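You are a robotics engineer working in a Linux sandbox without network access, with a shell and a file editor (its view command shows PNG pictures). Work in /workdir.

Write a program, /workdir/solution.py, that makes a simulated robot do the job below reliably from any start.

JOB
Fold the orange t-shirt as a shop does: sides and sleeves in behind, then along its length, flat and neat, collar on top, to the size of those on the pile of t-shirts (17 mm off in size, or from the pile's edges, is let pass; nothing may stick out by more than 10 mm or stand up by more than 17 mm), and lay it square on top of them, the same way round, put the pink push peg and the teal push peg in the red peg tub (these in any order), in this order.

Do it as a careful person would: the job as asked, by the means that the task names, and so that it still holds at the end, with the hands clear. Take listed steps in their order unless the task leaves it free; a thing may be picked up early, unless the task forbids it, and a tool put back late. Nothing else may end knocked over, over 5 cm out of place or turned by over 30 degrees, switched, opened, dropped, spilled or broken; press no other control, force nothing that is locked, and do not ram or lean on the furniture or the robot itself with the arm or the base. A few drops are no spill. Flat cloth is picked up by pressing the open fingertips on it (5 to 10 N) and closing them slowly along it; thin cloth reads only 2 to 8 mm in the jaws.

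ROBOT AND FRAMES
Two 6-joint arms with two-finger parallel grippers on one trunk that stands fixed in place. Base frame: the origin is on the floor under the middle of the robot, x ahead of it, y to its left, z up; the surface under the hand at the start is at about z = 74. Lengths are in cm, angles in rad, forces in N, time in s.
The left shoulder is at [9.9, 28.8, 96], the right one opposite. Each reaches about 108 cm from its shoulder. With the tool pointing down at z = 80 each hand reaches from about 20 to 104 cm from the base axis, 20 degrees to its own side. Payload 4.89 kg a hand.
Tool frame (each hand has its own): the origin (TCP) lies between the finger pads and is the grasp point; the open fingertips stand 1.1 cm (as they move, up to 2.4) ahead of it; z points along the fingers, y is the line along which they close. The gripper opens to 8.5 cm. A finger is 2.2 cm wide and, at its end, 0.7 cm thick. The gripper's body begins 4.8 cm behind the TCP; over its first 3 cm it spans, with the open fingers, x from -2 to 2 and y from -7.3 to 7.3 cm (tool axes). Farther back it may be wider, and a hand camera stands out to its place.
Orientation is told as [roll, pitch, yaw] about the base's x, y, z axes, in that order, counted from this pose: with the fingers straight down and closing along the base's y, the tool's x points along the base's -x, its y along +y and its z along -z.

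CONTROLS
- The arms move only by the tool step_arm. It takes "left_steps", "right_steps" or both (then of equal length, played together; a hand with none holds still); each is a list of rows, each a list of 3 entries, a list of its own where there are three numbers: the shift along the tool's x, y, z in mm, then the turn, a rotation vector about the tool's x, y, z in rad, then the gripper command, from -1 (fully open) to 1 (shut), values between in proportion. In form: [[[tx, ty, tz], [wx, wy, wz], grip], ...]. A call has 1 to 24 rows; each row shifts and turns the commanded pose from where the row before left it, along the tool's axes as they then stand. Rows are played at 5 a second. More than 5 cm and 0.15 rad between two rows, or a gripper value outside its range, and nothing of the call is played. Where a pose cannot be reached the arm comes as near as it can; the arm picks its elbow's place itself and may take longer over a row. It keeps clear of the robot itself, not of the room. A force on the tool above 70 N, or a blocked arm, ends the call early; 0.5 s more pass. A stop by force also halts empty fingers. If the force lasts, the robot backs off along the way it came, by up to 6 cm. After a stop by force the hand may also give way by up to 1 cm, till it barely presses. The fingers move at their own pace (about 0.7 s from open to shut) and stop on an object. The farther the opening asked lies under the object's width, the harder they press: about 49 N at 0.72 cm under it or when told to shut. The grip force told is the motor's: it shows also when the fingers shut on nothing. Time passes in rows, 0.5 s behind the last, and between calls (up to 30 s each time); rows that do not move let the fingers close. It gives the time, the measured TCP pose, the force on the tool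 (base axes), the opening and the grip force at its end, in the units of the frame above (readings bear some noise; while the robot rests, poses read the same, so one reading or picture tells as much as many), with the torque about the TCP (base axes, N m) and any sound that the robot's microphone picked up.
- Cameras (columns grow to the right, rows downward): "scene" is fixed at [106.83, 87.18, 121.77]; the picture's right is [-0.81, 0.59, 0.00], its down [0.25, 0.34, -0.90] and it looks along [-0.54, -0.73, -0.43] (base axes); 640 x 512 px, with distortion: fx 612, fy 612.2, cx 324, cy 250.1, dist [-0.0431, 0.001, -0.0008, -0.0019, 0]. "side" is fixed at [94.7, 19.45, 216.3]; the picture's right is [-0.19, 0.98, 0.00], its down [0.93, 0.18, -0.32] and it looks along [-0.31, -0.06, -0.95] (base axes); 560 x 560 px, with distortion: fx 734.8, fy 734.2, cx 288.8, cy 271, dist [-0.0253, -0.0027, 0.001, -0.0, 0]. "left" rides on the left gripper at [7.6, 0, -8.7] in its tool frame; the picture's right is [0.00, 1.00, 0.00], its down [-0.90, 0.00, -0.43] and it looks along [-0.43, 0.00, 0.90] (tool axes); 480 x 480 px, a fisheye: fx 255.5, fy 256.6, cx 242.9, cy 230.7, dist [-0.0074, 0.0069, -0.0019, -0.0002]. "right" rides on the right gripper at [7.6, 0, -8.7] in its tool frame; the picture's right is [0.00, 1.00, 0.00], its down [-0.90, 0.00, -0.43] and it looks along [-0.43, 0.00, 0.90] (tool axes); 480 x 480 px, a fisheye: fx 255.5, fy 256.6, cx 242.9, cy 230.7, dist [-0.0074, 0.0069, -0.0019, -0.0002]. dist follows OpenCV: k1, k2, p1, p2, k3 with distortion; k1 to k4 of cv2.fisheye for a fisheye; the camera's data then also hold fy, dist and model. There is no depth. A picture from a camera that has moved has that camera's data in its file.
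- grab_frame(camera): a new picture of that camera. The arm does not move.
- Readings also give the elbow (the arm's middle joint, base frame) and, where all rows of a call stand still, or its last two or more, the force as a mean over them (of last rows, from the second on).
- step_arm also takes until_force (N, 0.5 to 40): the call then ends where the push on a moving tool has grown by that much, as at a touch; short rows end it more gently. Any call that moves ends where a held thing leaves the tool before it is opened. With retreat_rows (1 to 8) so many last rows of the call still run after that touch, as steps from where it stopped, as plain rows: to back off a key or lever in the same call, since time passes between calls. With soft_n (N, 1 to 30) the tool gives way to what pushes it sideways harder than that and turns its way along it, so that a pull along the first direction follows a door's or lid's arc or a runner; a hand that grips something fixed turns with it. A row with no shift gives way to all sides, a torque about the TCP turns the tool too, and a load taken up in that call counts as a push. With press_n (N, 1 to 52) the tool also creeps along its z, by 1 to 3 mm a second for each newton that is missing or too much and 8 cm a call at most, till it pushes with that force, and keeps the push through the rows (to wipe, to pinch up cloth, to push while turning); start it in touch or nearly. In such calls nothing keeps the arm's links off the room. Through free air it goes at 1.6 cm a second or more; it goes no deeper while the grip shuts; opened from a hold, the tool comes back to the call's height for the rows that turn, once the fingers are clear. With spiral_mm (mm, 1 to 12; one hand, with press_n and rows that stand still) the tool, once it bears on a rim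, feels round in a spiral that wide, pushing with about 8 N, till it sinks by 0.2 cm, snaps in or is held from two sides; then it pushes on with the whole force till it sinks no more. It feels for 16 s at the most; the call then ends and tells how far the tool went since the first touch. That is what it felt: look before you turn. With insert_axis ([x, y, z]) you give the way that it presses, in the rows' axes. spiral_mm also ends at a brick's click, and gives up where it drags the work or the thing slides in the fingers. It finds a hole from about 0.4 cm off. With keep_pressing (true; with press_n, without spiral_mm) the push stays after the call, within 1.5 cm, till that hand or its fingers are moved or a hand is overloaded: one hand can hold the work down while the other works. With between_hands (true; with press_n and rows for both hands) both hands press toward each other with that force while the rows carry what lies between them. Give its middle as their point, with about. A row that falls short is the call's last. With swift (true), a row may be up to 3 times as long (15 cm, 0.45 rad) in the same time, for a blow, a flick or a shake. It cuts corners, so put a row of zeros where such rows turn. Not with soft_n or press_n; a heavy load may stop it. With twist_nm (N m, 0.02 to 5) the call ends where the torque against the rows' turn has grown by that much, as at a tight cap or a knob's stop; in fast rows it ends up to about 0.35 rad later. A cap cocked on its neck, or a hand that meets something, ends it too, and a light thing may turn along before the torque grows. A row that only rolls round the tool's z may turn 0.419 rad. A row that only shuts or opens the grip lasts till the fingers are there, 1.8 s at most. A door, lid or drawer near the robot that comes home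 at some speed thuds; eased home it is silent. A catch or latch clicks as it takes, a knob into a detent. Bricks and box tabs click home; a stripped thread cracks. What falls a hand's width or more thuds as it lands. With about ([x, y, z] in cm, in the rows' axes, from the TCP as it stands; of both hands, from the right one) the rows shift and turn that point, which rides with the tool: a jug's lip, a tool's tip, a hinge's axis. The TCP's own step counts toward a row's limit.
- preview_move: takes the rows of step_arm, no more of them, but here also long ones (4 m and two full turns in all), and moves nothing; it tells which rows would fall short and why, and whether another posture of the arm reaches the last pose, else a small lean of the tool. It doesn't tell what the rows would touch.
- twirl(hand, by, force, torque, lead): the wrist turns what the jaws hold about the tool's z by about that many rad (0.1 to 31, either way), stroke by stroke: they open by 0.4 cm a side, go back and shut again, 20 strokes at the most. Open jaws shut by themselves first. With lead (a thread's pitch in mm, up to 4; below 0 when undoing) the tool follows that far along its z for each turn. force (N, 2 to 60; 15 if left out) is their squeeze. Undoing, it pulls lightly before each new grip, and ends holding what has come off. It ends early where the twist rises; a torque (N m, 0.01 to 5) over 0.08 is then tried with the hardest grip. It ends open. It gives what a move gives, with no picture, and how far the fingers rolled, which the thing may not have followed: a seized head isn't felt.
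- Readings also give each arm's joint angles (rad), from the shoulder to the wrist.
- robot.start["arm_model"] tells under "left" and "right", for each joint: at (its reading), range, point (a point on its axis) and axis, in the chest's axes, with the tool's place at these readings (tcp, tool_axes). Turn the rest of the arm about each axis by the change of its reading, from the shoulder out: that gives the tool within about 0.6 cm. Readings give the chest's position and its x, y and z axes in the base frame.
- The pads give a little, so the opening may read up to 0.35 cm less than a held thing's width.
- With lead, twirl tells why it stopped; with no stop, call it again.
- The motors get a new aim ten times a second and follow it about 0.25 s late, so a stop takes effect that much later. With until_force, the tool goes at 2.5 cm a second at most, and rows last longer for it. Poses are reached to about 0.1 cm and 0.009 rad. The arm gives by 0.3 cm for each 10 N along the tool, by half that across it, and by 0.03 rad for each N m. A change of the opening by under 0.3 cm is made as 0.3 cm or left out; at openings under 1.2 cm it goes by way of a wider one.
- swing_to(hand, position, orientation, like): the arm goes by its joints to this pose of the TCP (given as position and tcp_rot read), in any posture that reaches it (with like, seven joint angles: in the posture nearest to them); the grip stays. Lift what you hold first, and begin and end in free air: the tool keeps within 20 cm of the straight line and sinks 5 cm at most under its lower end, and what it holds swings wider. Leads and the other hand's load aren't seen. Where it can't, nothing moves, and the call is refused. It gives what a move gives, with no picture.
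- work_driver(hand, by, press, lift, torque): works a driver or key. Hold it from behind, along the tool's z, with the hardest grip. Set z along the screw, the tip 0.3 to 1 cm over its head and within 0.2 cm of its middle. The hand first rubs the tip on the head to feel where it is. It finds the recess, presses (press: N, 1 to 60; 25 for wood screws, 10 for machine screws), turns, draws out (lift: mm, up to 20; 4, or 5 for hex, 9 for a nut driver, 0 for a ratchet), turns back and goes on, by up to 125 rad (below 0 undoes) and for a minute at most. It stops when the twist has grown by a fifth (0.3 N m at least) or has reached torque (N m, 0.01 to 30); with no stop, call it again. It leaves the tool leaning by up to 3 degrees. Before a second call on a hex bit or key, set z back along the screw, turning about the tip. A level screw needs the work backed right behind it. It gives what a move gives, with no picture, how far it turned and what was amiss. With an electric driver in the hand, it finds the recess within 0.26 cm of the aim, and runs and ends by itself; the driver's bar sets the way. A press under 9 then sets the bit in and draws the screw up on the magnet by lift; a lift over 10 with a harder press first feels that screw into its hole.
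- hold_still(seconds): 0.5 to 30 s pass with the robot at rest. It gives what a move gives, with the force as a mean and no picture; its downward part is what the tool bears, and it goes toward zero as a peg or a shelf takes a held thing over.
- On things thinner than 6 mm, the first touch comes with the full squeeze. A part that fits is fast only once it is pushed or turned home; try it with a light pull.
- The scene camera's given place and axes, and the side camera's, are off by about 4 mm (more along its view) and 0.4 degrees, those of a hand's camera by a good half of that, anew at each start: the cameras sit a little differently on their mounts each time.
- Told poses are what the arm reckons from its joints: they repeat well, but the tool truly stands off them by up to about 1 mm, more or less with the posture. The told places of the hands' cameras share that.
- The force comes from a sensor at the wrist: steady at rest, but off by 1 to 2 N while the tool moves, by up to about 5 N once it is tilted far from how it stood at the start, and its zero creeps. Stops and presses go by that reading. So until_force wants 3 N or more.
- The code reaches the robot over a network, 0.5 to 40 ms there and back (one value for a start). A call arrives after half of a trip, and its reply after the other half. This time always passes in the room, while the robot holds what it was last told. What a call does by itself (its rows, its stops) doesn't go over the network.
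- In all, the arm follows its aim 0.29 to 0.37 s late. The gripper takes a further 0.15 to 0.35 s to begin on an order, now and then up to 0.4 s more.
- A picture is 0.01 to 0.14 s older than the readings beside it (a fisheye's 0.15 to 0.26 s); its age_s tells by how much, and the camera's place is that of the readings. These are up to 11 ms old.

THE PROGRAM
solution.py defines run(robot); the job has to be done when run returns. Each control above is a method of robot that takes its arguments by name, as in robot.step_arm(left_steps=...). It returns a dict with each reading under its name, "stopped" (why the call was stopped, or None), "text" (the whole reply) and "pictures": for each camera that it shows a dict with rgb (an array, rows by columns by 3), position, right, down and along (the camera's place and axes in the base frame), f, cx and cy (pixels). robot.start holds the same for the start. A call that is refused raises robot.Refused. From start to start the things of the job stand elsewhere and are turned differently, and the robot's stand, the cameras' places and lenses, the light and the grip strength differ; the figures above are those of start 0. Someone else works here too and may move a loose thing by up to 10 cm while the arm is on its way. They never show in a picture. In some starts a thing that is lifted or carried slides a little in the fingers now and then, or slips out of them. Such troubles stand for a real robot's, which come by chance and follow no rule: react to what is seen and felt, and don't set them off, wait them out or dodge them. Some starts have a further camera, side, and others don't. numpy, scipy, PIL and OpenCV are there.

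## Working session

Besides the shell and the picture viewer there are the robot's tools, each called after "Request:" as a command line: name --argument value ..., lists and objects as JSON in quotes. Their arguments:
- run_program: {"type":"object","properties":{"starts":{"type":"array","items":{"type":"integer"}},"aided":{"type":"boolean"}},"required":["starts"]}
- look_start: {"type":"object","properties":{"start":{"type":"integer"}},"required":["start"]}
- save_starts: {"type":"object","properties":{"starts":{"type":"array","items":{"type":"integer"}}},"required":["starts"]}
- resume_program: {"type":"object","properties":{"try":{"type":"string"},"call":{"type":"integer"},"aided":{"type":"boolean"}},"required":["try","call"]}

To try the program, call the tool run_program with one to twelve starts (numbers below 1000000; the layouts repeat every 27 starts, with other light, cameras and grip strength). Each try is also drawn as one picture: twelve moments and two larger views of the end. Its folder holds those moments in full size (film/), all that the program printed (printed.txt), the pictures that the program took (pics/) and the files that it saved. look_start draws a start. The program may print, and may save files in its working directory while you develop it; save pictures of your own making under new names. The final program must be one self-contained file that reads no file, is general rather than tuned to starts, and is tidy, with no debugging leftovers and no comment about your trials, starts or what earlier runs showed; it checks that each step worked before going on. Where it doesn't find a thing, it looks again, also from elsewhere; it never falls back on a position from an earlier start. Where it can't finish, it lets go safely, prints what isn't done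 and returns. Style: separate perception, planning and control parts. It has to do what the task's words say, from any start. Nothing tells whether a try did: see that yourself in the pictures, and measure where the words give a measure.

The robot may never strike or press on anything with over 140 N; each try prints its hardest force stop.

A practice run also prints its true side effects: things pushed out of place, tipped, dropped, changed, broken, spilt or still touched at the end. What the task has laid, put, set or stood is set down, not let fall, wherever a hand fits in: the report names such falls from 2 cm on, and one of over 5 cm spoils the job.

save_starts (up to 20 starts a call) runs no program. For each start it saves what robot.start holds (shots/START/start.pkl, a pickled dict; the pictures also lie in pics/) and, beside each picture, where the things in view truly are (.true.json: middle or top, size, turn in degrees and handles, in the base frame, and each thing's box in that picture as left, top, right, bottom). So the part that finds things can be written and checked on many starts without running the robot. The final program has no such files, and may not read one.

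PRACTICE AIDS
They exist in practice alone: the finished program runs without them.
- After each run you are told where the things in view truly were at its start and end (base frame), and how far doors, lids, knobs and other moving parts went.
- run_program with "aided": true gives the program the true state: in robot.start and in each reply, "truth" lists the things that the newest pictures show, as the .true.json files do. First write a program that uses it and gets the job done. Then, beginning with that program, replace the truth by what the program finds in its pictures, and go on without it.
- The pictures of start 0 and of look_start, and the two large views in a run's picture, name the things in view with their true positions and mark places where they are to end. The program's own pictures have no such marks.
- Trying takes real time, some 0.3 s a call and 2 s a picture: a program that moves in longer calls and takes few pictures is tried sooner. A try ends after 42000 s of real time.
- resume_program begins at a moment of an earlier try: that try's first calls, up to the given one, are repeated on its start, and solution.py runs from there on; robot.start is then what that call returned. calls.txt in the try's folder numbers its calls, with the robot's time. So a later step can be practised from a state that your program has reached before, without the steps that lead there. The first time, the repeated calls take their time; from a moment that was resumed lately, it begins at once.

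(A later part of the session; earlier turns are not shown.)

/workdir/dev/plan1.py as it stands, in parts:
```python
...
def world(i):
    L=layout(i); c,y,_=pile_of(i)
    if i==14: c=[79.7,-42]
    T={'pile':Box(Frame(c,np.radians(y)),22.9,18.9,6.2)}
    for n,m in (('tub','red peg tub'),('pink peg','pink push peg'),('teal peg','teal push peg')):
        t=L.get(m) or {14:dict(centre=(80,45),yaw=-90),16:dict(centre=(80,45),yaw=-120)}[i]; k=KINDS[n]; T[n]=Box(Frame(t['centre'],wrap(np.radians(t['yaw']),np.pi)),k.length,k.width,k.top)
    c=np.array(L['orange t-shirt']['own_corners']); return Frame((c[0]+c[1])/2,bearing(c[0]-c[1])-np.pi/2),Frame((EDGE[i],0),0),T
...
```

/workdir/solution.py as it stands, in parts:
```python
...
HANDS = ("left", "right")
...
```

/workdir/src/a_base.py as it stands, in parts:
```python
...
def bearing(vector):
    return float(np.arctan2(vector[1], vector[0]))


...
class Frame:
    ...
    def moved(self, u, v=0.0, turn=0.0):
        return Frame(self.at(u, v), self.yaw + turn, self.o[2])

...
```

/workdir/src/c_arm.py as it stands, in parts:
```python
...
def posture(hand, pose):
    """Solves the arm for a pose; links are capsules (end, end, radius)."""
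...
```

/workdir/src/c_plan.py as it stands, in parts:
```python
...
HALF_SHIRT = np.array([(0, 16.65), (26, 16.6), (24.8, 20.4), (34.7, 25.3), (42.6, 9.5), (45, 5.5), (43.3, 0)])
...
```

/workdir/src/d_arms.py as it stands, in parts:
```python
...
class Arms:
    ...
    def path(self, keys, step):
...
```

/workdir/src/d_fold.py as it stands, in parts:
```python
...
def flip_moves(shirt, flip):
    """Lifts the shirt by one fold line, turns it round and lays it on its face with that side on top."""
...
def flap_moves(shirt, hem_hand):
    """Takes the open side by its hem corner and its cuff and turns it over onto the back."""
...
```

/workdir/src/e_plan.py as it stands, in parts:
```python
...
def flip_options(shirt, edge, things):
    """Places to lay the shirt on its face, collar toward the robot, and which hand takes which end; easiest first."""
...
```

```bash
cd /workdir && cat src/d_arms.py src/x_dev.py src/x_e9.py; cat dev/fake2.py dev/mkvar.py dev/v9.txt; cat dev/old/c_plan.py
```

```text
# ---------------------------------------------------------------- control

def grip_command(width):
    return float(np.clip(1 - 2 * width / WIDE, -1, 1))


class Arms:
    """Moves the hands along paths of poses."""

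    def __init__(self, robot):
        self.robot = robot
        self.reading = robot.start
        self.aim = {hand: Pose(None, 0.0, None, WIDE) for hand in HANDS}

    def pose(self, hand):
        axes = Rotation.from_euler("xyz", self.reading[hand + "_tcp_rot"]).as_matrix() @ np.diag([-1.0, 1, -1])
        fingers = axes[:, 2]
        tilt = heading(bearing(fingers)) * np.arccos(np.clip(-fingers[2], -1, 1))
        yaw = bearing(Rotation.from_rotvec(np.cross(UP, tilt)).apply(-axes[:, 0]))
        aim = self.aim[hand]
        return Pose(self.reading[hand + "_position"] + TIP * fingers, aim.yaw + wrap(yaw - aim.yaw), tilt, aim.width)

    def opening(self, hand):
        return self.reading[hand + "_grip_width"]

    def path(self, keys, step):
        now = {hand: self.pose(hand) for hand in HANDS}
        path = [now]
        for key in keys:
            goal = {**now, **key}
            rows = max(max(np.linalg.norm((goal[h].tip - now[h].tip)) / step,
                           np.linalg.norm(goal[h].tip - now[h].tip) / 4.6 + 0.5 * np.linalg.norm(goal[h].tilt - now[h].tilt),
                           np.hypot(goal[h].yaw - now[h].yaw, np.linalg.norm(goal[h].tilt - now[h].tilt)) / 0.135) for h in key)
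            rows = max(1, int(np.ceil(rows)))
            path += [{h: now[h].blend(goal[h], (i + 1) / rows) for h in HANDS} for i in range(rows)]
            now = goal
        return path

    def call(self, **arguments):
        self.reading = self.robot.step_arm(**arguments)
        say(self)
        return self.reading["stopped"]

    def move(self, keys, step=4.6, **options):
        """Plays poses (hand -> Pose) one after another; returns why it was stopped, if it was."""
        path = self.path(keys, step)
        problem = fault(path[1:])
        if problem:
            raise Trouble(problem)
        hands = [hand for hand in HANDS if any(hand in key for key in keys)]
        rows = {hand: [] for hand in hands}
        for before, after in zip(path, path[1:]):
            for hand in hands:
                old, new = before[hand].axes(), after[hand].axes()
                shift = after[hand].tip - before[hand].tip - TIP * (new - old)[:, 2]
                rows[hand].append([(10 * old.T @ shift).tolist(), Rotation.from_matrix(old.T @ new).as_rotvec().tolist(),
                                   grip_command(after[hand].width)])
        for first in range(0, len(path) - 1, 24):
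            stopped = self.call(**{hand + "_steps": rows[hand][first:first + 24] for hand in hands}, **options)
            self.aim = path[min(first + 24, len(path) - 1)]
            if stopped:
                return stopped
        return None

    def travel(self, goal):
        """Takes empty hands to poses in free air: together if they can, else one after the other."""
        single = [{hand: pose} for hand, pose in goal.items()]
        aside = {hand: reachable(hand, Pose(np.array([55.0, 25.0 * SIDE[hand], TABLE + 26]), 0.0, UPRIGHT, WIDE)) for hand in HANDS}
        ways = [[goal], single, single[::-1]]
        for hand in HANDS:
            ways += [[{hand: aside[hand]}, goal], [{hand: aside[hand]}, *single], [{hand: aside[hand]}, *single[::-1]]]
        for keys in ways:
            if not fault(self.path(keys, 4.6)[1:]):
                return self.move(keys)
        raise Trouble("no free way for the arms: "+fault(self.path([goal], 4.6)[1:]))

    def pinch(self, hands, slide=UPRIGHT, force=7):
        """Presses the open fingertips on cloth and closes them slowly along it."""
        start = self.aim[hands[0]].width
        self.call(**{hand + "_steps": [[[0, 0, 0], [0, 0, 0], grip_command(start)]] * 5 for hand in hands}, press_n=force)
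        widths = [*np.linspace(start, 1.4, 6), 0, 0, 0]
        rows = {}
        for hand in hands:
            shift = 10 * self.pose(hand).axes().T @ slide / start
            rows[hand + "_steps"] = [[(shift * (before - width) + (0.02, 0, 0)).tolist(), [0, 0, 0], grip_command(width)]
                                     for before, width in zip(widths, widths[1:])]
            self.aim = {**self.aim, hand: self.aim[hand]._replace(width=0.0)}
        self.call(**rows, press_n=force)
import json,time
T0=time.time(); FAKE=False
def log(*a):
    with open('log.txt','a') as f: print(*a,file=f)
def say(s,tag=''):
    l=s.reading
    log(tag,'t=%.1f'%l['clock'],l['stopped'] or '',*['| %s %s %s F%s w%.2f g%.0f'%(h[0],l[h+'_position'],l[h+'_tcp_rot'],l[h+'_force'],l[h+'_grip_width'],l[h+'_finger_force']) for h in('left','right')])
def thing(truth,name):
    if isinstance(truth,dict): truth=truth['things']
    for t in truth or []:
        if t['name']==name and 'centre' in t: return t
SEEN={}
def show(b,tag,F,*cams):
    for c in cams:
        if c not in b.robot.start['pictures']: continue
        r=b.robot.grab_frame(camera=c); p=r['pictures'][c]; tr=r.get('truth') or []
        for t in (tr['things'] if isinstance(tr,dict) else tr):
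            if 'centre' in t: SEEN[t['name']]=t
        if not FAKE: cv2.imwrite(f'x_{tag}_{c}.png',p['rgb'][...,::-1]); json.dump({**{k:(x.tolist() if hasattr(x,'tolist') else x) for k,x in p.items() if k!='rgb'},'truth':tr,'frame':[*F.o,F.yaw]},open(f'x_{tag}_{c}.json','w'))
    t=SEEN.get('orange t-shirt'); L=lambda q:[*np.round(F.local(q),1).tolist(),round(float(q[2]-F.o[2]),1)]
    if t: log('#',tag,'T%d'%(time.time()-T0),'own',[L(q) for q in t['own_corners']],'cor',[L(q) for q in t['corners']],'neck',L(t['neck']),'mid',L(t['centre']),'top %.1f'%(t['top_z']-F.o[2]),t['lies_open'],{k:x for k,x in t.items() if k not in('name','centre','corners','top_z','own_corners','lies_open','neck','box')})
    return t
EDGE={0:45.8,1:55.8,2:40.8,3:50.8,4:50.8,5:40.8,6:40.8,7:40.8,8:50.8,9:50.8,10:50.8,11:45.8,12:45.8,13:45.8,14:45.8,15:45.8,16:50.8,17:55.8,18:45.8,19:45.8,20:45.8,21:40.8,22:50.8,23:45.8,24:50.8,25:40.8,26:40.8}
ALL=('left','right','scene','side')
def do(b,m,tag,F,force=7,s1=3.6,s2=2.4):
    log('--',tag,{h:(np.round(p.tilt,2).tolist(),round(p.yaw,2)) for h,p in m.grip.items()},{h:(np.round(p.tilt,2).tolist(),round(p.yaw,2)) for h,p in m.lay[-1].items()})
    b.travel(raised(m.grip,11)); show(b,tag+'0',F,'left','right'); b.move([m.grip]); b.pinch(HANDS,m.slide,force); show(b,tag+'1',F,'left','right')
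    b.move(m.lift,s1); show(b,tag+'2',F,*ALL)
    b.move(m.lay,s2); show(b,tag+'3',F,*ALL); b.move(m.release,3)
def view(h,p,z=26,yaw=0.,tilt=UPRIGHT): return reachable(h,Pose(np.array([p[0],p[1],TABLE+z]),yaw,tilt,WIDE))
def run(robot):
    b=Arms(robot); i,k1,k2,k3,k4=VAR[KEY.index(tuple(robot.start['left_position'][:2]))]; log(i,k1,k2,k3,k4)
    for t in robot.start['truth']:
        if 'centre' in t: SEEN[t['name']]=t
    c=np.array(SEEN['orange t-shirt']['own_corners']); F=Frame((c[0]+c[1])/2,bearing(c[0]-c[1])-np.pi/2)
    b.travel({'left':view('left',(68,32),32),'right':view('right',(70,-38),32)}); show(b,'S0',F,'left','right','scene')
    b.travel({'left':view('left',F.at(36,10),28),'right':view('right',F.at(10,-10),28)}); show(b,'S1',F,'left','right')
    obs=np.vstack([along_outline(Frame(t['centre'],np.radians(t['yaw'])).world(rectangle(*t['size'][:2]))) for n,t in SEEN.items() if 'size' in t])
    fl=plan_flip(F,EDGE[i%27],obs); G=fl.target; far=OTHER[fl.collar_hand]; s=fl.side; robot.plan=fl
    log('plan',fl.collar_hand,s,G.o,np.degrees(G.yaw))
    do(b,workable(flip_moves,F,fl,**k1) or flip_moves(F,fl),'A',G)
    def look(tag,G): b.travel({far:view(far,G.at(12,-SIDE[far]*8)),OTHER[far]:view(OTHER[far],G.at(36,SIDE[far]*10))}); return show(b,tag,G,*ALL)
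    t=look('A4',G)
    if not FAKE:
        c=np.array(t['own_corners']); hem,sl=(c[1],c[2]) if s>0 else (c[0],c[3]); y=bearing(sl-hem)-s*np.arctan2(8.65,34.7); H=Frame(hem,y).moved(0,-s*16.65)
        if np.linalg.norm(H.o-G.o)<5 and abs(wrap(H.yaw-G.yaw))<.2: G=H
    m=plan_flap(G,s,**k2) or plan_flap(G,s)
    do(b,m,'B',G,s1=2.4,s2=2); t=look('B4',G); n=43.3
    if not FAKE:
        k=np.array(sorted(t['corners'],key=lambda q:np.array(q)@G.u)); o=(k[0]+k[1])/2; d=np.array(t['neck'])-o
        if np.linalg.norm(o-G.o)<5: G=Frame(o,bearing(d)); n=np.linalg.norm(d[:2])
    do(b,halving_moves(G,n,**k3),'C',G,s1=3.2)
    b.travel(abreast(Frame(G.o,wrap(G.yaw-np.pi)),-33,22,0,WIDE,12,.1)); t=show(b,'C4',G,*ALL)
    P=Frame(G.at(21.3),wrap(G.yaw-np.pi)); n=22
    if not FAKE:
        k=np.array(sorted(t['corners'],key=lambda q:np.array(q)@G.u)); f=(k[0]+k[1])/2; d=f-np.array(t['neck'])
        if np.linalg.norm((f-P.o)[:2])<5: P=Frame(f,bearing(d)); n=np.linalg.norm(d[:2])
    t=SEEN['folded blue t-shirt']; PF=Frame(t['centre'],np.radians(t['yaw']+90),80.2).moved(-11.45); force=k4.pop('force',7)
    try: m=transfer_moves(P,n,PF,**k4); assert not fault([m.grip,*m.lift,*m.lay,*m.release])
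    except (Trouble,AssertionError):
        PF=Frame((min(P.o[0]+2,72),P.o[1]),0); log('virtual pile'); m=transfer_moves(P,n,PF,**k4)
    robot.pile=PF; do(b,m,'T',PF,force,3.2,2.2)
    b.travel({'left':view('left',(55,22))}); b.travel({'right':view('right',PF.at(13),25+PF.o[2]-74,PF.yaw)}); show(b,'T4',PF,'right','scene','side')
    b.travel({'right':reachable('right',Pose(PF.at(11,-15,10),PF.yaw+np.pi/2,.45*PF.v,WIDE))}); show(b,'T5',PF,'right')
"""kinematics-only stand-in for solution.py"""
import sys,pickle,os,numpy as np,importlib.util,traceback
sys.path.insert(0,'/workdir/dev'); from lib0 import *; from layouts import layout; from reach1 import pile_of; import map as M
exec(open('/workdir/dev/kin.py').read())
class Fake:
    class Refused(Exception): pass
    def __init__(s,i):
        s.start=pickle.load(open(f'/workdir/shots/{i}/start.pkl','rb')); L=layout(i%27); L.update(layout(i)); c,y,_=pile_of(i%27)
        if i%27==14: c=[79.7,-42]
        L['folded blue t-shirt']={'name':'folded blue t-shirt','centre':[*c,79.2],'yaw':y-90,'size':[18.9,22.9,2.1]}; s.start['truth']=list(L.values()); s.cur=dict(s.start); s.worst=[]; s.t=0
    def step_arm(s,**kw):
        s.cur=dict(s.cur); P={h:[np.array(s.cur[h+'_position']),rpy(s.cur[h+'_tcp_rot'])] for h in SIDE}; n=len(kw.get('left_steps') or kw['right_steps']); assert n<=24
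        wo=q=0; g=99
        for i in range(n):
            for h in SIDE:
                if h+'_steps' in kw:
                    t,w,_=kw[h+'_steps'][i]; assert np.linalg.norm(t)<=50 and np.linalg.norm(w)<=.15,(t,w)
                    P[h]=[P[h][0]+P[h][1]@t/10,P[h][1]@Rot.from_rotvec(w).as_matrix()]
            A=[arm(h,*P[h]) for h in SIDE]; wo=max(wo,A[0][0],A[1][0]); q=max(q,abs(A[0][1]),abs(A[1][1])); g=min(g,gap(A[0][2],A[1][2]))
        for h in SIDE: s.cur[h+'_position']=P[h][0].round(2).tolist(); s.cur[h+'_tcp_rot']=Rot.from_matrix(P[h][1]@R0).as_euler('xyz').round(3).tolist()
        s.t+=.5+.2*n; s.cur['clock']=s.t
        if wo>80.8 or q>3.02 or g<3: s.worst.append((round(s.t),'L%.1f q%.2f g%.1f'%(wo,q,g)))
        return s.cur
    def grab_frame(s,camera): return s.start
os.makedirs('/tmp/fk',exist_ok=True); os.chdir('/tmp/fk'); open('log.txt','w')
sp=importlib.util.spec_from_file_location('sol','/workdir/solution.py'); m=importlib.util.module_from_spec(sp); sp.loader.exec_module(m)
m.FAKE=True; ims=[]; ids=list(map(int,sys.argv[1:])) or range(27)
for i in ids:
    f=Fake(i); m.SEEN.clear(); m.WHY.clear(); e=''
    if not sys.argv[1:]: m.VAR=[(i,{},{},{},{})]; m.KEY=[tuple(f.start['left_position'][:2])]
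    try: m.run(f)
    except m.Trouble as x: e=str(x)+' @'+[l for l in open('log.txt') if l[0]=='#'][-1][:5]
    if not hasattr(f,'plan'): print(i,e); continue
    p=f.plan; ex={'plan':p.target.world(m.half_folded(p.side))}
    if hasattr(f,'pile'): ex['plan2']=f.pile.moved(11.45).world(m.rectangle(22.9,18.9))
    ims.append(M.draw(i,ex)); print(i,p.collar_hand,p.side,'t',round(f.t),f.worst,e)
M.sheet(ims)
import pickle,sys
VAR=eval(open(sys.argv[1]).read())
print('VAR=',VAR); print('KEY=',[tuple(pickle.load(open(f'/workdir/shots/{v[0]}/start.pkl','rb'))['left_position'][:2]) for v in VAR])
[(5,{},{},{},{}),
(32,dict(bulge=0.5),dict(roll=0),dict(pitch=0),dict(pitch=-.3,brush=0)),
(59,dict(bulge=3.5,drag=3),dict(peak=.7),dict(peak=.7),dict(jaws=4.5,back=.6)),
(86,dict(roll=0),dict(jaws=3.2,inset=0),dict(short=.6),dict(pitch=.4,brush=0)),
(0,dict(a=9.3),dict(c=9.4,skew=0,us=33),dict(pitch=.7),dict(slide=1.5,back=.6,jaws=4)),
(12,dict(uf=41.2),dict(over=.8),dict(spread=7.6,short=2),dict(spread=7.6,back=2.2,jaws=4)),
(13,{},dict(inset=.8),dict(inset=.8),dict(force=10,brush=2)),
(20,dict(jaws=2.6),dict(us=30.5),dict(short=2),dict(jaws=2.8,back=1.8,drag=4)),
(23,{},dict(us=33.2),{},dict(jaws=4,back=1.2,slide=-1.2)),
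(7,dict(roll=.8),dict(roll=.8),dict(short=2.5),dict(jaws=5,back=2,pitch=.4)),
(9,{},{},dict(short=1),dict(jaws=3,back=.8,pitch=-.5,brush=1)),
(16,dict(uf=39.6),dict(peak=1),dict(peak=.95),dict(jaws=4,back=1.4,r0=.15,drag=1))]

# ---------------------------------------------------------------- planning

FOLD = 9.6           # side folds, from the shirt's middle line
HALF_SHIRT = np.array([(0, 16.65), (26, 16.6), (24.8, 20.4), (34.7, 25.3), (42.6, 9.5), (45, 5.5), (43.3, 0)])
SHIRT = np.vstack([HALF_SHIRT, HALF_SHIRT[-2::-1] * (1, -1)])
SHOULDER_GRIP, HEM_GRIP = 40.6, 2.0

Flip = namedtuple("Flip", "collar_hand side target")


def half_folded(side):
    """Outline of the shirt with only this side still open."""
    return np.vstack([HALF_SHIRT, [(45, -5.5), (42.6, -FOLD), (0, -FOLD)]]) * (1, side)


def effort(hand, point):
    """Grows with the lean that a hand needs to get to a point."""
    return max(0.0, distance(hand, point) + 0.009 * (point[2] - TABLE) ** 2 - 90) ** 2


def flip_options(shirt, edge, obstacles):
    """Places to lay the shirt on its face, collar toward the robot, and which hand takes which end; easiest first."""
    options = []
    for collar_hand in HANDS:
        hem_hand = OTHER[collar_hand]
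        for side in (1, -1):
            outline = half_folded(side)
            start = effort(collar_hand, shirt.at(SHOULDER_GRIP, side * FOLD))
            for turn in np.radians(np.arange(-20, 21, 4)):
                for y in shirt.o[1] + np.arange(-21, 22, 1.5):
                    target = Frame((0, y), np.pi + turn).moved(-30)
                    target = Frame(target.o + (edge + 0.5 - target.world(outline)[:, 0].min(), 0, 0), target.yaw)
                    cost = (start + 30 * turn ** 2 + 0.01 * target.at(35)[1] ** 2
                            + 1000 * max(0, SIDE[collar_hand] * turn - 0.1) ** 2
                            + effort(hem_hand, target.at(HEM_GRIP, -side * (FOLD + 2)))
                            + 0.5 * effort(hem_hand, target.at(HEM_GRIP, side * 17, 25))
                            + 0.5 * effort(collar_hand, target.at(SHOULDER_GRIP, side * 27, 35))
                            + 1.5 * (effort("left", target.at(2.3, -7)) + effort("right", target.at(2.3, 7))))
                    room = clearance(target.world(outline), obstacles)
                    if room > 1:
                        options.append((cost + 8 * max(0, 5 - room) ** 2, Flip(collar_hand, side, target)))
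    return [flip for _, flip in sorted(options, key=lambda option: option[0])]


def workable(make, *arguments, **kw):
    """The moves of a fold, or None if the arms cannot play them."""
    try:
        fold = make(*arguments, **kw)
    except Trouble as e:
        WHY.append(str(e))
        return None
    f=fault([fold.grip, *fold.lift, *fold.lay, *fold.release], 0.8)
    if f: WHY.append(make.__name__+f)
    return None if f else fold
WHY=[]

def plan_flap(shirt, side, **kw):
    hands = sorted(HANDS, key=lambda hand: distance(hand, shirt.at(2, side * 10)))
    return workable(flap_moves, shirt, side, hands[0], **kw) or workable(flap_moves, shirt, side, hands[1], **kw)


def plan_flip(shirt, edge, obstacles):
    for n,flip in enumerate(flip_options(shirt, edge, obstacles)[:150]):
        if (workable(flip_moves, shirt, flip) and plan_flap(flip.target, flip.side)
                and workable(halving_moves, flip.target, 43.3)):
            log('option',n,WHY[:3])
            return flip
    raise Trouble("no room within reach to turn the shirt over"+str(WHY[:3]))


def fitted(poses, level=False):
    return {hand: reachable(hand, pose, level) for hand, pose in poses.items()}


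def raised(poses, height):
    return {hand: reachable(hand, pose.shifted(height * UP)) for hand, pose in poses.items()}


def letting_go(poses, width, away, rise=8.0):
    """Opens the jaws where they are, slides them off the cloth and lifts them."""
    steps = [(0.0, 0.05), (0.03, 0.1), (0.06, 0.15), (0.8, 2.5), (1.0, rise)]
    return [{hand: reachable(hand, pose._replace(width=width).shifted(share * away + (z - 1.1 * abs(np.sin(pose.tilt @ heading(pose.yaw)))) * UP))
             for hand, pose in poses.items()} for share, z in steps]


Fold = namedtuple("Fold", "grip slide lift lay release")


def flip_moves(shirt, flip, a=FOLD, jaws=3.2, roll=0.5, bulge=2.0, drag=1.5, uf=SHOULDER_GRIP):
    """Lifts the shirt by one fold line, turns it round and lays it on its face with that side on top."""
    collar_hand, side, target = flip
    spin = SIDE[collar_hand]
    middle, (tip_u, tip_v) = (uf + HEM_GRIP) / 2, HALF_SHIRT[3]
    first, last = shirt.yaw, wrap(target.yaw - np.pi) + spin * np.pi

    def both(pivot, yaw, z, trail=0.0, width=0.0, splay=0.0):
        line = Frame(pivot, yaw)
        tilt = side * trail * line.v
        return fitted({collar_hand: Pose(line.at(uf - tip_u, 0, z), yaw - spin * np.pi, tilt - splay * line.u, width),
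                       OTHER[collar_hand]: Pose(line.at(HEM_GRIP - tip_u, 0, z), yaw, tilt, width)}, width > 0)

    length = tip_v + a - jaws / 2
    top = length + 2.0
    lift = [both(shirt.at(tip_u - back, side * (a - inward)), first, z) for back, inward, z in ((0, 2, 7), (1, 8, 20))]
    hung, landing = shirt.at(middle - 3, side * (a - 12)), target.at(tip_u, side * (tip_v + drag + 1))
    unturned = 0.25 * spin
    centre = landing - (tip_u - middle) * heading(last - unturned)
    for t in np.linspace(0, 1, 9):
        yaw = first + (last - unturned - first) * t
        pivot = hung + (centre - hung) * t ** 2 - (4 * np.sin(np.pi * t), 0, 0) + (tip_u - middle) * heading(yaw)
        lift.append(both(pivot, yaw, top, splay=0.3 * t))
    lay = []
    for t in (0, 0.12, 0.25, 0.42, 0.6, 0.8, 0.92, 1):
        lead = bulge * np.sin(np.pi * t) ** 0.7
        across = tip_v - length * t - lead + drag * (1 - t) - 0.3
        lay.append(both(target.at(tip_u, side * across), last - unturned * max(0, 0.8 - t / 0.3),
                        length * (1 - t) + lead / 2 + 1.3 * t, roll * t ** 2, splay=0.3 * (1 - t / 2)))
    grip = both(shirt.at(tip_u, side * a), first, 0.6, 0, jaws)
    return Fold(grip, UPRIGHT, lift, lay, letting_go(lay[-1], 2.2, -2 * side * target.v))


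def flap_moves(shirt, side, far_hand, c=9.75, jaws=2.6, inset=0.3, roll=0.5, us=32.0, skew=0.46, peak=0.9, over=0.4):
    """Takes the open side by its hem corner and its cuff and turns it over onto the back."""
    margin = inset + 0.7 + jaws / 2
    hem = 16.65 - margin - jaws / 2 - c
    cuff = 20.4 + (us - 24.8) * 0.495 - margin * np.cos(skew) - jaws / 2 - c
    yaw = wrap(shirt.yaw - np.pi)

    def both(out, up, z, trail, width=0.0):
        across = c - over * (1 - out) / 2 + width / 2
        tilt = side * trail * roll * shirt.v
        return fitted({far_hand: Pose(shirt.at(2.2, side * (across + out * hem), up * hem + z), yaw, tilt, width),
                       OTHER[far_hand]: Pose(shirt.at(us + margin * np.sin(skew), side * (across + out * cuff), up * cuff + z),
                                             yaw + side * skew * out, tilt, width)}, width > 0)

    lift = [both(0.85, 0.45 * peak, 0.3, 0.1), both(0.45, 0.85 * peak, 0.5, 0.3), both(0, peak, 0.8, 0.6)]
    lay = [both(-0.45, 0.75 * peak, 1.0, 1), both(-0.8, 0.35 * peak, 1.1, 1), both(-1, 0, 1.3, 1)]
    return Fold(both(1, 0, 0.6, 0, jaws), UPRIGHT, lift, lay, letting_go(lay[-1], 2.4, -3 * side * shirt.v))


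def abreast(frame, u, z, pitch=0.0, width=0.0, spread=7.0, lean=0.28):
    """Both hands side by side across a frame that points away from the robot, cameras outward."""
    return fitted({hand: Pose(frame.at(u, side * spread, z), frame.yaw - side * np.pi / 2,
                              pitch * frame.u - side * lean * frame.v, width)
                   for hand, side in SIDE.items()}, width > 0 and pitch == 0)


def halving_moves(strip, neck, jaws=2.8, inset=0.2, short=1.3, peak=0.85, pitch=0.5, spread=7.0):
    """Takes the hem and lays it on the collar end."""
    away = Frame(strip.o, wrap(strip.yaw - np.pi))
    margin = inset + 0.7 + jaws / 2
    crease = (neck - short) / 2
    radius = crease - margin - jaws / 2
    arc = [abreast(away, radius * np.cos(t) - crease - 0.3 * t / np.pi,
                   radius * np.sin(t) * (1 - (1 - peak) * abs(np.sin(t)) ** 0.5) + 1.6 * t / np.pi,
                   pitch * min(1, t / 2.4), spread=spread) for t in np.radians([18, 42, 66, 90, 114, 138, 160, 180])]
    return Fold(abreast(away, -margin, 1.1, 0, jaws, spread), UPRIGHT, arc[:4], arc[4:], letting_go(arc[-1], 2.4, -2.5 * away.u))


def transfer_moves(packet, neck, pile, jaws=3.4, back=1.4, r0=0.0, pitch=0.0, drag=2.5, brush=3.0, spread=7.0, slide=0.0):
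    """Takes the packet by its collar end and lays it, fold first and front up, on the pile.
    The packet's frame is at its fold and points away from the robot; the pile's is at its near edge."""
    length = neck - back - jaws / 2 + 0.3

    def both(frame, u, z, tilt=0.0, width=0.0):
        return abreast(frame, u, z, tilt, width, spread)

    lift = [both(packet, -0.9 * length, 0.4 * length), both(packet, -0.55 * length, 0.8 * length),
            both(packet, -0.15 * length, length + 1), both(packet, 0, length + 9), both(pile, -drag - 1, length + 3)]
    lay = [both(pile, -drag, length + 0.3)]
    for t in np.radians([74, 58, 42, 26, 12, 0]):
        radius, done = length * (1 - 0.07 * np.sin(2 * t)), 1 - t / (np.pi / 2)
        lay.append(both(pile, 0.3 + radius * np.cos(t) - drag * (1 - done), 0.3 + radius * np.sin(t) + 1.7 * done, pitch * done))
    opened = {hand: pose._replace(width=3.0) for hand, pose in lay[-1].items()}
    release = [{hand: reachable(hand, pose.shifted(u * pile.u + (z - 1.1 * abs(np.sin(pose.tilt @ heading(pose.yaw)))) * UP)) for hand, pose in opened.items()}
               for u, z in ((0, 0), (0.05, 0.05), (0.1, 0.1), (brush, 0.6), (brush - 1, 7))]
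    return Fold(both(packet, back - neck, 1.8, r0, jaws), slide * packet.u, lift, lay, release)
```

```bash
cd /workdir && cat dev/map.py dev/layouts.py dev/tv.py dev/mo.py dev/reach1.py | head -200; ls runs; ls runs/013_start12 | head -50
```

```text
import sys; sys.path.insert(0,'/workdir/dev')
from lib0 import *; from layouts import *; from reach1 import pile_of,EDGE
def rect(c,yaw,a,b):
    u=np.array([np.cos(yaw),np.sin(yaw)]); v=np.array([-u[1],u[0]]); return np.array([np.array(c[:2])+i*a/2*u+j*b/2*v for i,j in((1,1),(1,-1),(-1,-1),(-1,1))])
HALF=[(0,16.65),(26,16.6),(24.8,20.4),(34.7,25.3),(42.6,9.5),(45,5.5),(43.3,0)]
OUT=np.array(HALF+[(a,-b) for a,b in HALF[-2::-1]])
def scene(i):
    L=layout(i); o,u,v=shirt_frame(L['orange t-shirt']); c,y,_=pile_of(i%27)
    if i%27==14: c=np.array([79.7,-42])
    d={'shirt':o[:2]+OUT[:,:1]*u[:2]+OUT[:,1:]*v[:2],'pile':rect(c,np.radians(y),22.9,18.9)}
    for k,n in(('tub','red peg tub'),('pink','pink push peg'),('teal','teal push peg')):
        if n in L: t=L[n]; d[k]=rect(t['centre'],np.radians(t['yaw']),*t['size'][:2])
    return d,(o,u,v),EDGE[i%27],(c,np.radians(y))
COL={'shirt':(0,120,255),'pile':(255,80,0),'tub':(0,0,200),'pink':(200,100,255),'teal':(150,150,0),'plan':(0,0,0),'plan2':(0,160,0)}
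def draw(i,extra={},K=1.9):
    d,F,e,_=scene(i); d.update(extra); im=np.full((int(85*K),int(140*K),3),235,'u1'); f=lambda P:np.int32([((65-p[1])*K,(115-p[0])*K) for p in P])
    cv2.polylines(im,[f([(e,70),(e,-80)]),f([(30,0),(120,0)])],False,(90,90,90))
    for k,P in d.items():
        if k.startswith('plan'): cv2.polylines(im,[f(P)],True,COL[k])
        else: cv2.fillPoly(im,[f(P)],COL[k])
    cv2.putText(im,str(i),(3,14),0,.5,(0,0,0),1); im[-1]=0; im[:,-1]=0; return im
def sheet(ims):
    ims=ims+[ims[0]*0]*(-len(ims)%6); cv2.imwrite('/workdir/view/a.jpg',np.vstack([np.hstack(ims[i:i+6]) for i in range(0,len(ims),6)]))
if __name__=='__main__':
    sheet([draw(i) for i in range(27)]); print({n for i in range(27) for n in layout(i)})
import json,glob,pickle,numpy as np
def layout(i):
    d={}
    for f in glob.glob(f'/workdir/shots/{i}/pics/*.true.json'):
        for t in json.load(open(f))['things']:
            if 'centre' in t: d[t['name']]=t
    return d
import sys,glob,numpy as np,cv2,json
sys.path.insert(0,'/workdir/dev'); from geo import *
# tv.py run cols half u0 z TAG_cam[,TAG_cam..] [starts]  : top views in the frame saved with the picture
run=sys.argv[1]; cols=int(sys.argv[2]); half,u0,z=map(float,sys.argv[3:6]); S=1560//cols; res=half*2/S; ims=[]
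dirs=[f'/workdir/runs/{run}_start{s}' for s in sys.argv[7:]] or sorted(glob.glob(f'/workdir/runs/{run}_*'),key=lambda d:int(d.split('start')[1]))
for d in dirs:
  for n in sys.argv[6].split(','):
    try: cam=load(f'{d}/x_{n}.png')
    except Exception: ims.append(np.zeros((S,S,3),'u1')); continue
    x,y,z0,yaw=cam['frame']; c=(x+u0*np.cos(yaw),y+u0*np.sin(yaw))
    t=grid(topview(cam,c,yaw,half,z0+z,res),res); cv2.putText(t,d.split('start')[1]+' '+n,(3,14),0,.5,(0,0,255),1); ims.append(t[:S,:S])
while len(ims)%cols: ims.append(ims[0]*0)
cv2.imwrite('/workdir/view/a.jpg',np.vstack([np.hstack(ims[i:i+cols]) for i in range(0,len(ims),cols)])[...,::-1],[1,88])
import sys,cv2,numpy as np,glob
# mo.py run cols name[:crop],name.. starts
run=sys.argv[1]; cols=int(sys.argv[2]); S=1560//cols; ims=[]
for s in sys.argv[4:]:
  for a in sys.argv[3].split('+'):
    n,*c=a.split(':'); im=cv2.imread(f'/workdir/runs/{run}_start{s}/x_{n}.png')
    if im is None: im=np.zeros((480,480,3),'u1')
    if c: x0,y0,x1,y1=map(int,c[0].split(',')); im=im[y0:y1,x0:x1]
    k=S/max(im.shape[:2]); im=cv2.resize(im,None,fx=k,fy=k,interpolation=cv2.INTER_CUBIC if k>1 else cv2.INTER_AREA)
    cv2.putText(im,s+' '+n,(3,14),0,.5,(0,255,255),1); ims.append(im)
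H=max(i.shape[0] for i in ims); W=max(i.shape[1] for i in ims)
ims=[cv2.copyMakeBorder(i,0,H-i.shape[0],0,W-i.shape[1],0) for i in ims]
while len(ims)%cols: ims.append(ims[0]*0)
cv2.imwrite('/workdir/view/a.jpg',np.vstack([np.hstack(ims[i:i+cols]) for i in range(0,len(ims),cols)]),[1,88])
import sys; sys.path.insert(0,'/workdir/dev')
from lib0 import *; from layouts import *; import geo
def pile_of(i):
    b=layout(i).get('folded blue t-shirt')
    if b: return np.array(b['centre'][:2]),b['yaw']+90,''
    s=pickle.load(open(f'/workdir/shots/{i}/start.pkl','rb')); best=None
    for c in s['pictures'].values():
        im=geo.topview(c,(75,-40),0,30,79.8,.2).astype(float); m=((im[...,2]>1.5*im[...,0])&(im[...,2]>1.15*im[...,1])&(im[...,2]>60)).astype('u1')
        k,l,st,_=cv2.connectedComponentsWithStats(m)
        if k<2: continue
        j=1+np.argmax(st[1:,4]); (cx,cy),(w,h),an=cv2.minAreaRect(np.argwhere(l==j)[:,::-1].astype('f4')); e=abs(w*h*.04-410)
        if best is None or e<best[0]: best=(e,np.array([105-cy*.2,-10-cx*.2]),-((an+45)%90-45))
    return best[1],best[2],'~'
EDGE={0:45.8,1:55.8,2:40.8,3:50.8,4:50.8,5:40.8,6:40.8,7:40.8,8:50.8,9:50.8,10:50.8,11:45.8,12:45.8,13:45.8,14:45.8,15:45.8,16:50.8,17:55.8,18:45.8,19:45.8,20:45.8,21:40.8,22:50.8,23:45.8,24:50.8,25:40.8,26:40.8}
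if __name__=='__main__':
  for i in range(27):
    c,yaw,f=pile_of(i); y=np.radians(yaw); u=np.array([np.cos(y),np.sin(y),0]); v=np.cross(UP,u); o=np.array([*c,80.2])-11.45*u
    res=[]
    for lean,r in((.3,.6),(.45,.7),(.45,.9)):
      for ph in range(0,60,2):
        p=np.radians(ph); d=-np.cos(p)*u-np.sin(p)*v; ax=np.cross(UP,d); hinge=o+21*u+9*v; worst=0
        for th in np.radians([90,70,45,20,0]):
            M=turn(ax,-th); q=hinge+M@(o+1.5*u+6.8*v-hinge)+UP*1.5*np.cos(th)-d*2*np.sin(th)
            R=M@turn(v,-(r+th))@turn(u,-lean)@down(y-np.pi/2)
            worst=max(worst,stretch('left',*tip(q,R,0)[:2]))
        if worst<80.5: break
      res.append(ph)
    L=layout(i); o,u,v=shirt_frame(L['orange t-shirt']); sy=np.arctan2(u[1],u[0]); out=[]
    for h,sg in SIDE.items():
        for back,sh,D in ((0,0,14),(max(0,o[0]-16.6*abs(u[1])-EDGE[i]-1.5),2.5,16.5)):
          P=lambda a,c,z:o+(a-back)*u+(c-sg*sh)*v+z*UP
          for pit in range(0,70,2):
            if all(stretch(h,*tip(P(40,sg*c,z),turn(u,-sg*r)@turn(v,-np.radians(pit))@down(sy),0)[:2])<80.7 for c,z,r in [(9.6,0,0),(8.2-D,16,.75)]): break
          out.append(pit)
    print(i,f,c.round(0),round(yaw),'skew',res,'pitch L1 L2 R1 R2',out)
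003_start0
004_start0
004_start15
005_start25
006_start25
007_start0
007_start13
007_start18
007_start21
007_start5
007_start7
008_start0
008_start13
008_start18
008_start20
008_start21
008_start25
008_start5
008_start7
009_start14
009_start24
012_start113
012_start140
012_start167
012_start194
012_start221
012_start248
012_start275
012_start302
012_start32
012_start5
012_start59
012_start86
013_start0
013_start12
013_start13
013_start16
013_start20
013_start23
013_start32
013_start5
013_start59
013_start7
013_start86
013_start9
014_start5
calls.txt
film
film.png
log.txt
pics
printed.txt
solution.py
x_A0_left.json
x_A0_left.png
x_A0_right.json
x_A0_right.png
x_A1_left.json
x_A1_left.png
x_A1_right.json
x_A1_right.png
x_A2_left.json
x_A2_left.png
x_A2_right.json
x_A2_right.png
x_A2_scene.json
x_A2_scene.png
x_A2_side.json
x_A2_side.png
x_A3_left.json
x_A3_left.png
x_A3_right.json
x_A3_right.png
x_A3_scene.json
x_A3_scene.png
x_A3_side.json
x_A3_side.png
x_A4_left.json
x_A4_left.png
x_A4_right.json
x_A4_right.png
x_A4_scene.json
x_A4_scene.png
x_A4_side.json
x_A4_side.png
x_B0_left.json
x_B0_left.png
x_B0_right.json
x_B0_right.png
x_B1_left.json
x_B1_left.png
x_B1_right.json
x_B1_right.png
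x_B2_left.json
x_B2_left.png
x_B2_right.json
```

```bash
cd /workdir && cat > dev/gap1.py <<'EOF'
import sys; sys.path.insert(0,'/workdir/dev')
from plan1 import *
NAMES=['upper','elbow','fore','wristbar','knuckle','wrist','fingers','body','cam']
def gapinfo(poses):
    L,R=[posture(h,poses[h]) for h in HANDS]
    share=np.linspace(0,1,9)[:,None]
    P=[np.vstack([a+share*(b-a) for a,b,_ in arm.links]) for arm in (L,R)]; r=[np.repeat([x for _,_,x in arm.links],9) for arm in (L,R)]
    D=np.linalg.norm(P[0][:,None]-P[1][None],axis=2)-r[0][:,None]-r[1][None]; i,j=np.unravel_index(D.argmin(),D.shape)
    return D.min(),NAMES[i//9],NAMES[j//9]
def report(keys):
    g=[gapinfo(k) for k in keys]; n=int(np.argmin([x[0] for x in g])); return 'min %.1f at %d/%d %s-%s'%(g[n][0],n,len(g),g[n][1],g[n][2])+' '+' '.join('%.0f'%x[0] for x in g)
if __name__=='__main__':
  for i in map(int,sys.argv[1:]):
    F,E,T=world(i); print('==',i,F.o,np.degrees(F.yaw).round(),E.o[0]); seen=collections.Counter()
    for fl in flip_options(F,E,T):
        k=(fl.collar_hand,fl.side); seen[k]+=1
        if seen[k]>1: continue
        try: m=flip_moves(F,fl); print(k,'y%.0f'%fl.target.o[1],'flip',report([m.grip,*m.lift,*m.lay,*m.release]))
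        except Trouble as e: print(k,e); continue
        t,side=fl.target,fl.side; inner,outer=HALF_SHIRT[2:4]*(1,side)
        ly=HalfFolded(t,side,15.7,t.moved(*(inner+outer)/2,bearing(side*(outer-inner))))
        for h in HANDS:
            try: m=flap_moves(ly,h); print('     flap',h,report([m.grip,*m.lift,*m.lay,*m.release]))
            except Trouble as e: print('     flap',h,e)
EOF
python3 dev/gap1.py 1 2 3 7 12 23
```

```text
== 1 [59.6 -7.2 74. ] 9.0 55.8
('left', 1) y-6 flip min -0.6 at 13/25 wrist-elbow 10 11 10 11 19 22 24 24 25 23 10 1 -0 -1 -1 1 5 11 9 7 7 7 7 7 7
     flap left the left hand cannot reach [94.0, -19.0, 75.0]
     flap right min -0.3 at 0/13 wrist-fore -0 2 5 2 1 4 6 6 6 6 5 5 5
('right', -1) y-4 flip min 2.0 at 3/25 cam-knuckle 4 5 3 2 12 21 23 24 25 25 16 4 4 3 4 7 11 9 7 7 7 7 7 7 7
     flap left min -0.2 at 3/13 knuckle-cam 3 5 1 -0 0 3 5 5 5 5 6 6 5
     flap right min -0.7 at 11/13 wrist-fore 11 9 7 6 5 4 1 1 1 1 -0 -1 -0
('right', 1) y5 flip min -4.3 at 24/25 elbow-wrist -1 4 3 2 11 20 23 24 25 25 24 19 18 15 12 11 8 0 -3 -3 -3 -3 -3 -3 -4
     flap left min -0.9 at 11/13 fore-wrist 10 9 7 6 5 4 1 1 1 1 -1 -1 -1
     flap right min -0.6 at 3/13 cam-knuckle 3 4 1 -1 0 3 6 6 6 6 6 6 6
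('left', -1) the left hand cannot reach [101.0, -11.0, 75.0]
== 2 [ 45.9 -15.5  74. ] 4.0 40.8
('left', 1) y-0 flip min -3.8 at 12/25 knuckle-elbow 11 14 14 13 21 23 24 24 25 24 11 -3 -4 -3 -3 2 7 11 14 18 18 18 18 17 16
     flap left min 3.1 at 12/13 fore-wrist 13 13 11 9 6 6 6 6 6 6 4 4 3
     flap right min 4.9 at 0/13 wrist-fore 5 6 7 7 9 11 13 13 13 13 13 13 13
('right', 1) y6 flip min -1.7 at 3/25 cam-elbow 5 3 2 -2 7 19 24 24 25 25 25 21 20 18 15 9 5 4 4 4 4 4 4 4 2
     flap left min 1.5 at 12/13 fore-wrist 13 13 10 8 6 5 4 4 4 4 3 2 2
     flap right min 6.4 at 0/13 wrist-fore 6 7 8 8 9 12 13 13 13 13 12 12 12
('right', -1) y-6 flip min 0.2 at 3/25 cam-elbow 4 2 1 0 8 23 24 24 25 25 19 1 1 1 1 5 10 15 17 15 15 15 15 14 14
     flap left min 6.6 at 0/13 fore-wrist 7 7 8 8 9 11 13 13 13 13 12 12 12
     flap right min 1.3 at 12/13 wrist-fore 13 13 10 8 6 4 4 4 4 4 3 2 1
('left', -1) y-11 flip min 0.8 at 24/25 knuckle-upper 9 14 14 13 21 23 24 24 25 25 26 21 20 16 11 6 3 2 3 4 4 4 4 3 1
     flap left min 7.7 at 1/13 elbow-wrist 8 8 8 8 8 10 12 12 12 12 12 11 11
     flap right min 0.3 at 12/13 wrist-fore 13 12 10 7 5 3 3 3 3 3 2 1 0
== 3 [55.6  2.2 74. ] 7.0 50.8
('right', -1) y8 flip min -5.6 at 13/25 elbow-wrist 6 7 5 5 15 22 24 24 25 24 9 -4 -5 -6 -6 -3 1 7 12 13 13 13 13 12 11
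     flap left min -0.1 at 0/13 fore-wrist -0 2 5 6 7 8 10 10 10 10 9 9 9
     flap right min 4.1 at 11/13 wrist-fore 13 12 10 9 7 6 6 6 6 6 4 4 4
('left', 1) y2 flip min -0.8 at 13/25 wrist-elbow 6 8 12 9 18 23 24 24 25 25 13 0 -1 -1 -0 3 8 13 11 10 10 10 10 9 9
     flap left min 0.1 at 12/13 fore-wrist 11 11 8 7 6 3 2 2 2 2 1 0 0
     flap right min 2.9 at 0/13 wrist-fore 3 4 7 4 3 6 8 8 8 8 7 7 7
('left', -1) y-5 flip min -1.4 at 24/25 wrist-elbow 7 11 11 9 18 23 24 24 25 25 24 20 18 15 13 12 5 -1 -0 2 2 2 2 1 -1
     flap left min 2.7 at 4/13 knuckle-cam 4 5 6 3 3 5 8 8 8 8 7 7 7
     flap right min -1.0 at 12/13 wrist-fore 11 11 8 8 5 3 1 1 1 1 -0 -1 -1
('right', 1) the right hand cannot reach [95.0, 17.0, 75.0]
== 7 [49.7 -7.9 74. ] 10.0 40.8
('left', 1) y-0 flip min -3.7 at 12/25 knuckle-elbow 10 11 16 14 21 23 24 24 25 24 12 -3 -4 -3 -3 2 7 12 14 18 18 18 18 17 16
     flap left min 3.0 at 12/13 fore-wrist 13 13 11 9 6 6 6 6 6 6 4 4 3
     flap right min 4.9 at 0/13 wrist-fore 5 6 7 7 9 11 13 13 13 13 13 13 13
('right', -1) y-9 flip min 0.5 at 1/25 knuckle-elbow 1 1 5 5 13 22 24 24 25 25 20 3 2 3 3 7 11 17 16 14 14 14 14 14 14
     flap left min 7.3 at 0/13 fore-wrist 7 8 8 8 8 11 13 13 13 13 12 11 11
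     flap right min 0.6 at 12/13 wrist-fore 13 13 10 7 5 4 4 4 4 4 3 2 1
('right', 1) y3 flip min 1.8 at 24/25 upper-wrist 9 8 7 3 11 18 24 24 25 25 25 21 20 18 17 11 6 4 4 5 5 5 5 4 2
     flap left min 2.2 at 12/13 fore-wrist 13 13 11 9 6 5 5 5 5 5 4 3 2
     flap right min 5.7 at 0/13 wrist-fore 6 7 8 7 9 11 13 13 13 13 13 13 12
('left', -1) y-11 flip min 0.8 at 24/25 wristbar-upper 11 15 15 14 21 23 24 24 25 25 26 21 20 16 11 6 3 2 3 4 4 4 4 3 1
     flap left min 7.7 at 1/13 elbow-wrist 8 8 8 8 8 10 12 12 12 12 12 11 11
     flap right min 0.3 at 12/13 wrist-fore 13 12 10 7 5 3 3 3 3 3 2 1 0
== 12 [49.5  9.7 74. ] 5.0 45.8
('right', -1) y2 flip min -4.2 at 12/25 elbow-wrist 9 11 9 8 18 22 24 24 25 24 11 -3 -4 -4 -4 0 4 10 15 15 15 15 15 14 13
     flap left min 3.0 at 0/13 fore-wrist 3 4 7 7 8 10 12 12 12 12 11 11 10
     flap right min 2.3 at 12/13 wrist-fore 12 12 10 9 7 6 4 4 4 4 3 3 2
('left', 1) y2 flip min -1.8 at 12/25 wrist-elbow 4 3 4 8 15 23 24 24 25 25 16 -1 -2 -2 -2 2 7 13 14 13 13 13 13 13 12
     flap left min 1.0 at 12/13 fore-wrist 12 12 10 9 6 4 3 3 3 3 2 2 1
     flap right min 4.1 at 0/13 wrist-fore 4 6 7 7 7 9 12 12 11 11 10 10 10
('left', -1) y-5 flip min 1.3 at 24/25 wrist-upper 10 10 7 5 12 23 24 24 25 25 25 20 19 16 15 10 4 2 3 4 4 4 4 4 1
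     flap left min 4.9 at 0/13 fore-wrist 5 7 8 7 6 8 11 11 11 11 10 10 10
     flap right min 0.2 at 12/13 wrist-fore 12 13 10 8 5 3 3 3 3 3 2 1 0
('right', 1) y13 flip min 0.2 at 16/25 elbow-wrist 4 9 9 8 17 23 24 24 25 25 25 19 18 16 11 5 0 1 3 4 4 4 4 2 0
     flap left min -1.7 at 12/13 fore-wrist 13 12 9 7 4 1 1 1 1 1 0 -1 -2
     flap right min 4.7 at 4/13 cam-knuckle 7 7 7 5 5 8 10 10 10 10 10 10 9
== 23 [51.2 10.  74. ] 5.0 45.8
('left', 1) y2 flip min -1.6 at 12/25 wrist-elbow 3 2 6 9 15 23 24 24 25 25 16 -1 -2 -2 -1 2 7 13 14 13 13 13 13 12 12
     flap left min 0.9 at 12/13 fore-wrist 12 12 10 8 6 4 3 3 3 3 2 2 1
     flap right min 4.2 at 0/13 wrist-fore 4 6 7 7 7 9 11 11 11 11 10 10 10
('right', -1) y7 flip min -6.2 at 13/25 elbow-wrist 8 9 8 8 17 22 24 24 25 24 9 -6 -6 -6 -6 -3 2 7 11 14 14 14 14 15 15
     flap left min 1.8 at 0/13 fore-wrist 2 3 7 7 8 10 12 12 12 12 12 12 12
     flap right min 3.7 at 12/13 wrist-fore 12 12 10 9 8 6 6 6 6 6 4 4 4
('left', -1) y-4 flip min 1.2 at 24/25 wrist-upper 11 11 8 6 12 23 24 24 25 25 25 20 19 17 15 12 5 2 3 4 4 4 4 3 1
     flap left min 4.4 at 0/13 fore-wrist 4 6 8 7 7 9 11 11 11 11 10 10 9
     flap right min 0.7 at 12/13 wrist-fore 12 12 10 8 6 4 3 3 3 3 2 1 1
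('right', 1) the right hand cannot reach [91.0, 23.0, 75.0]
```

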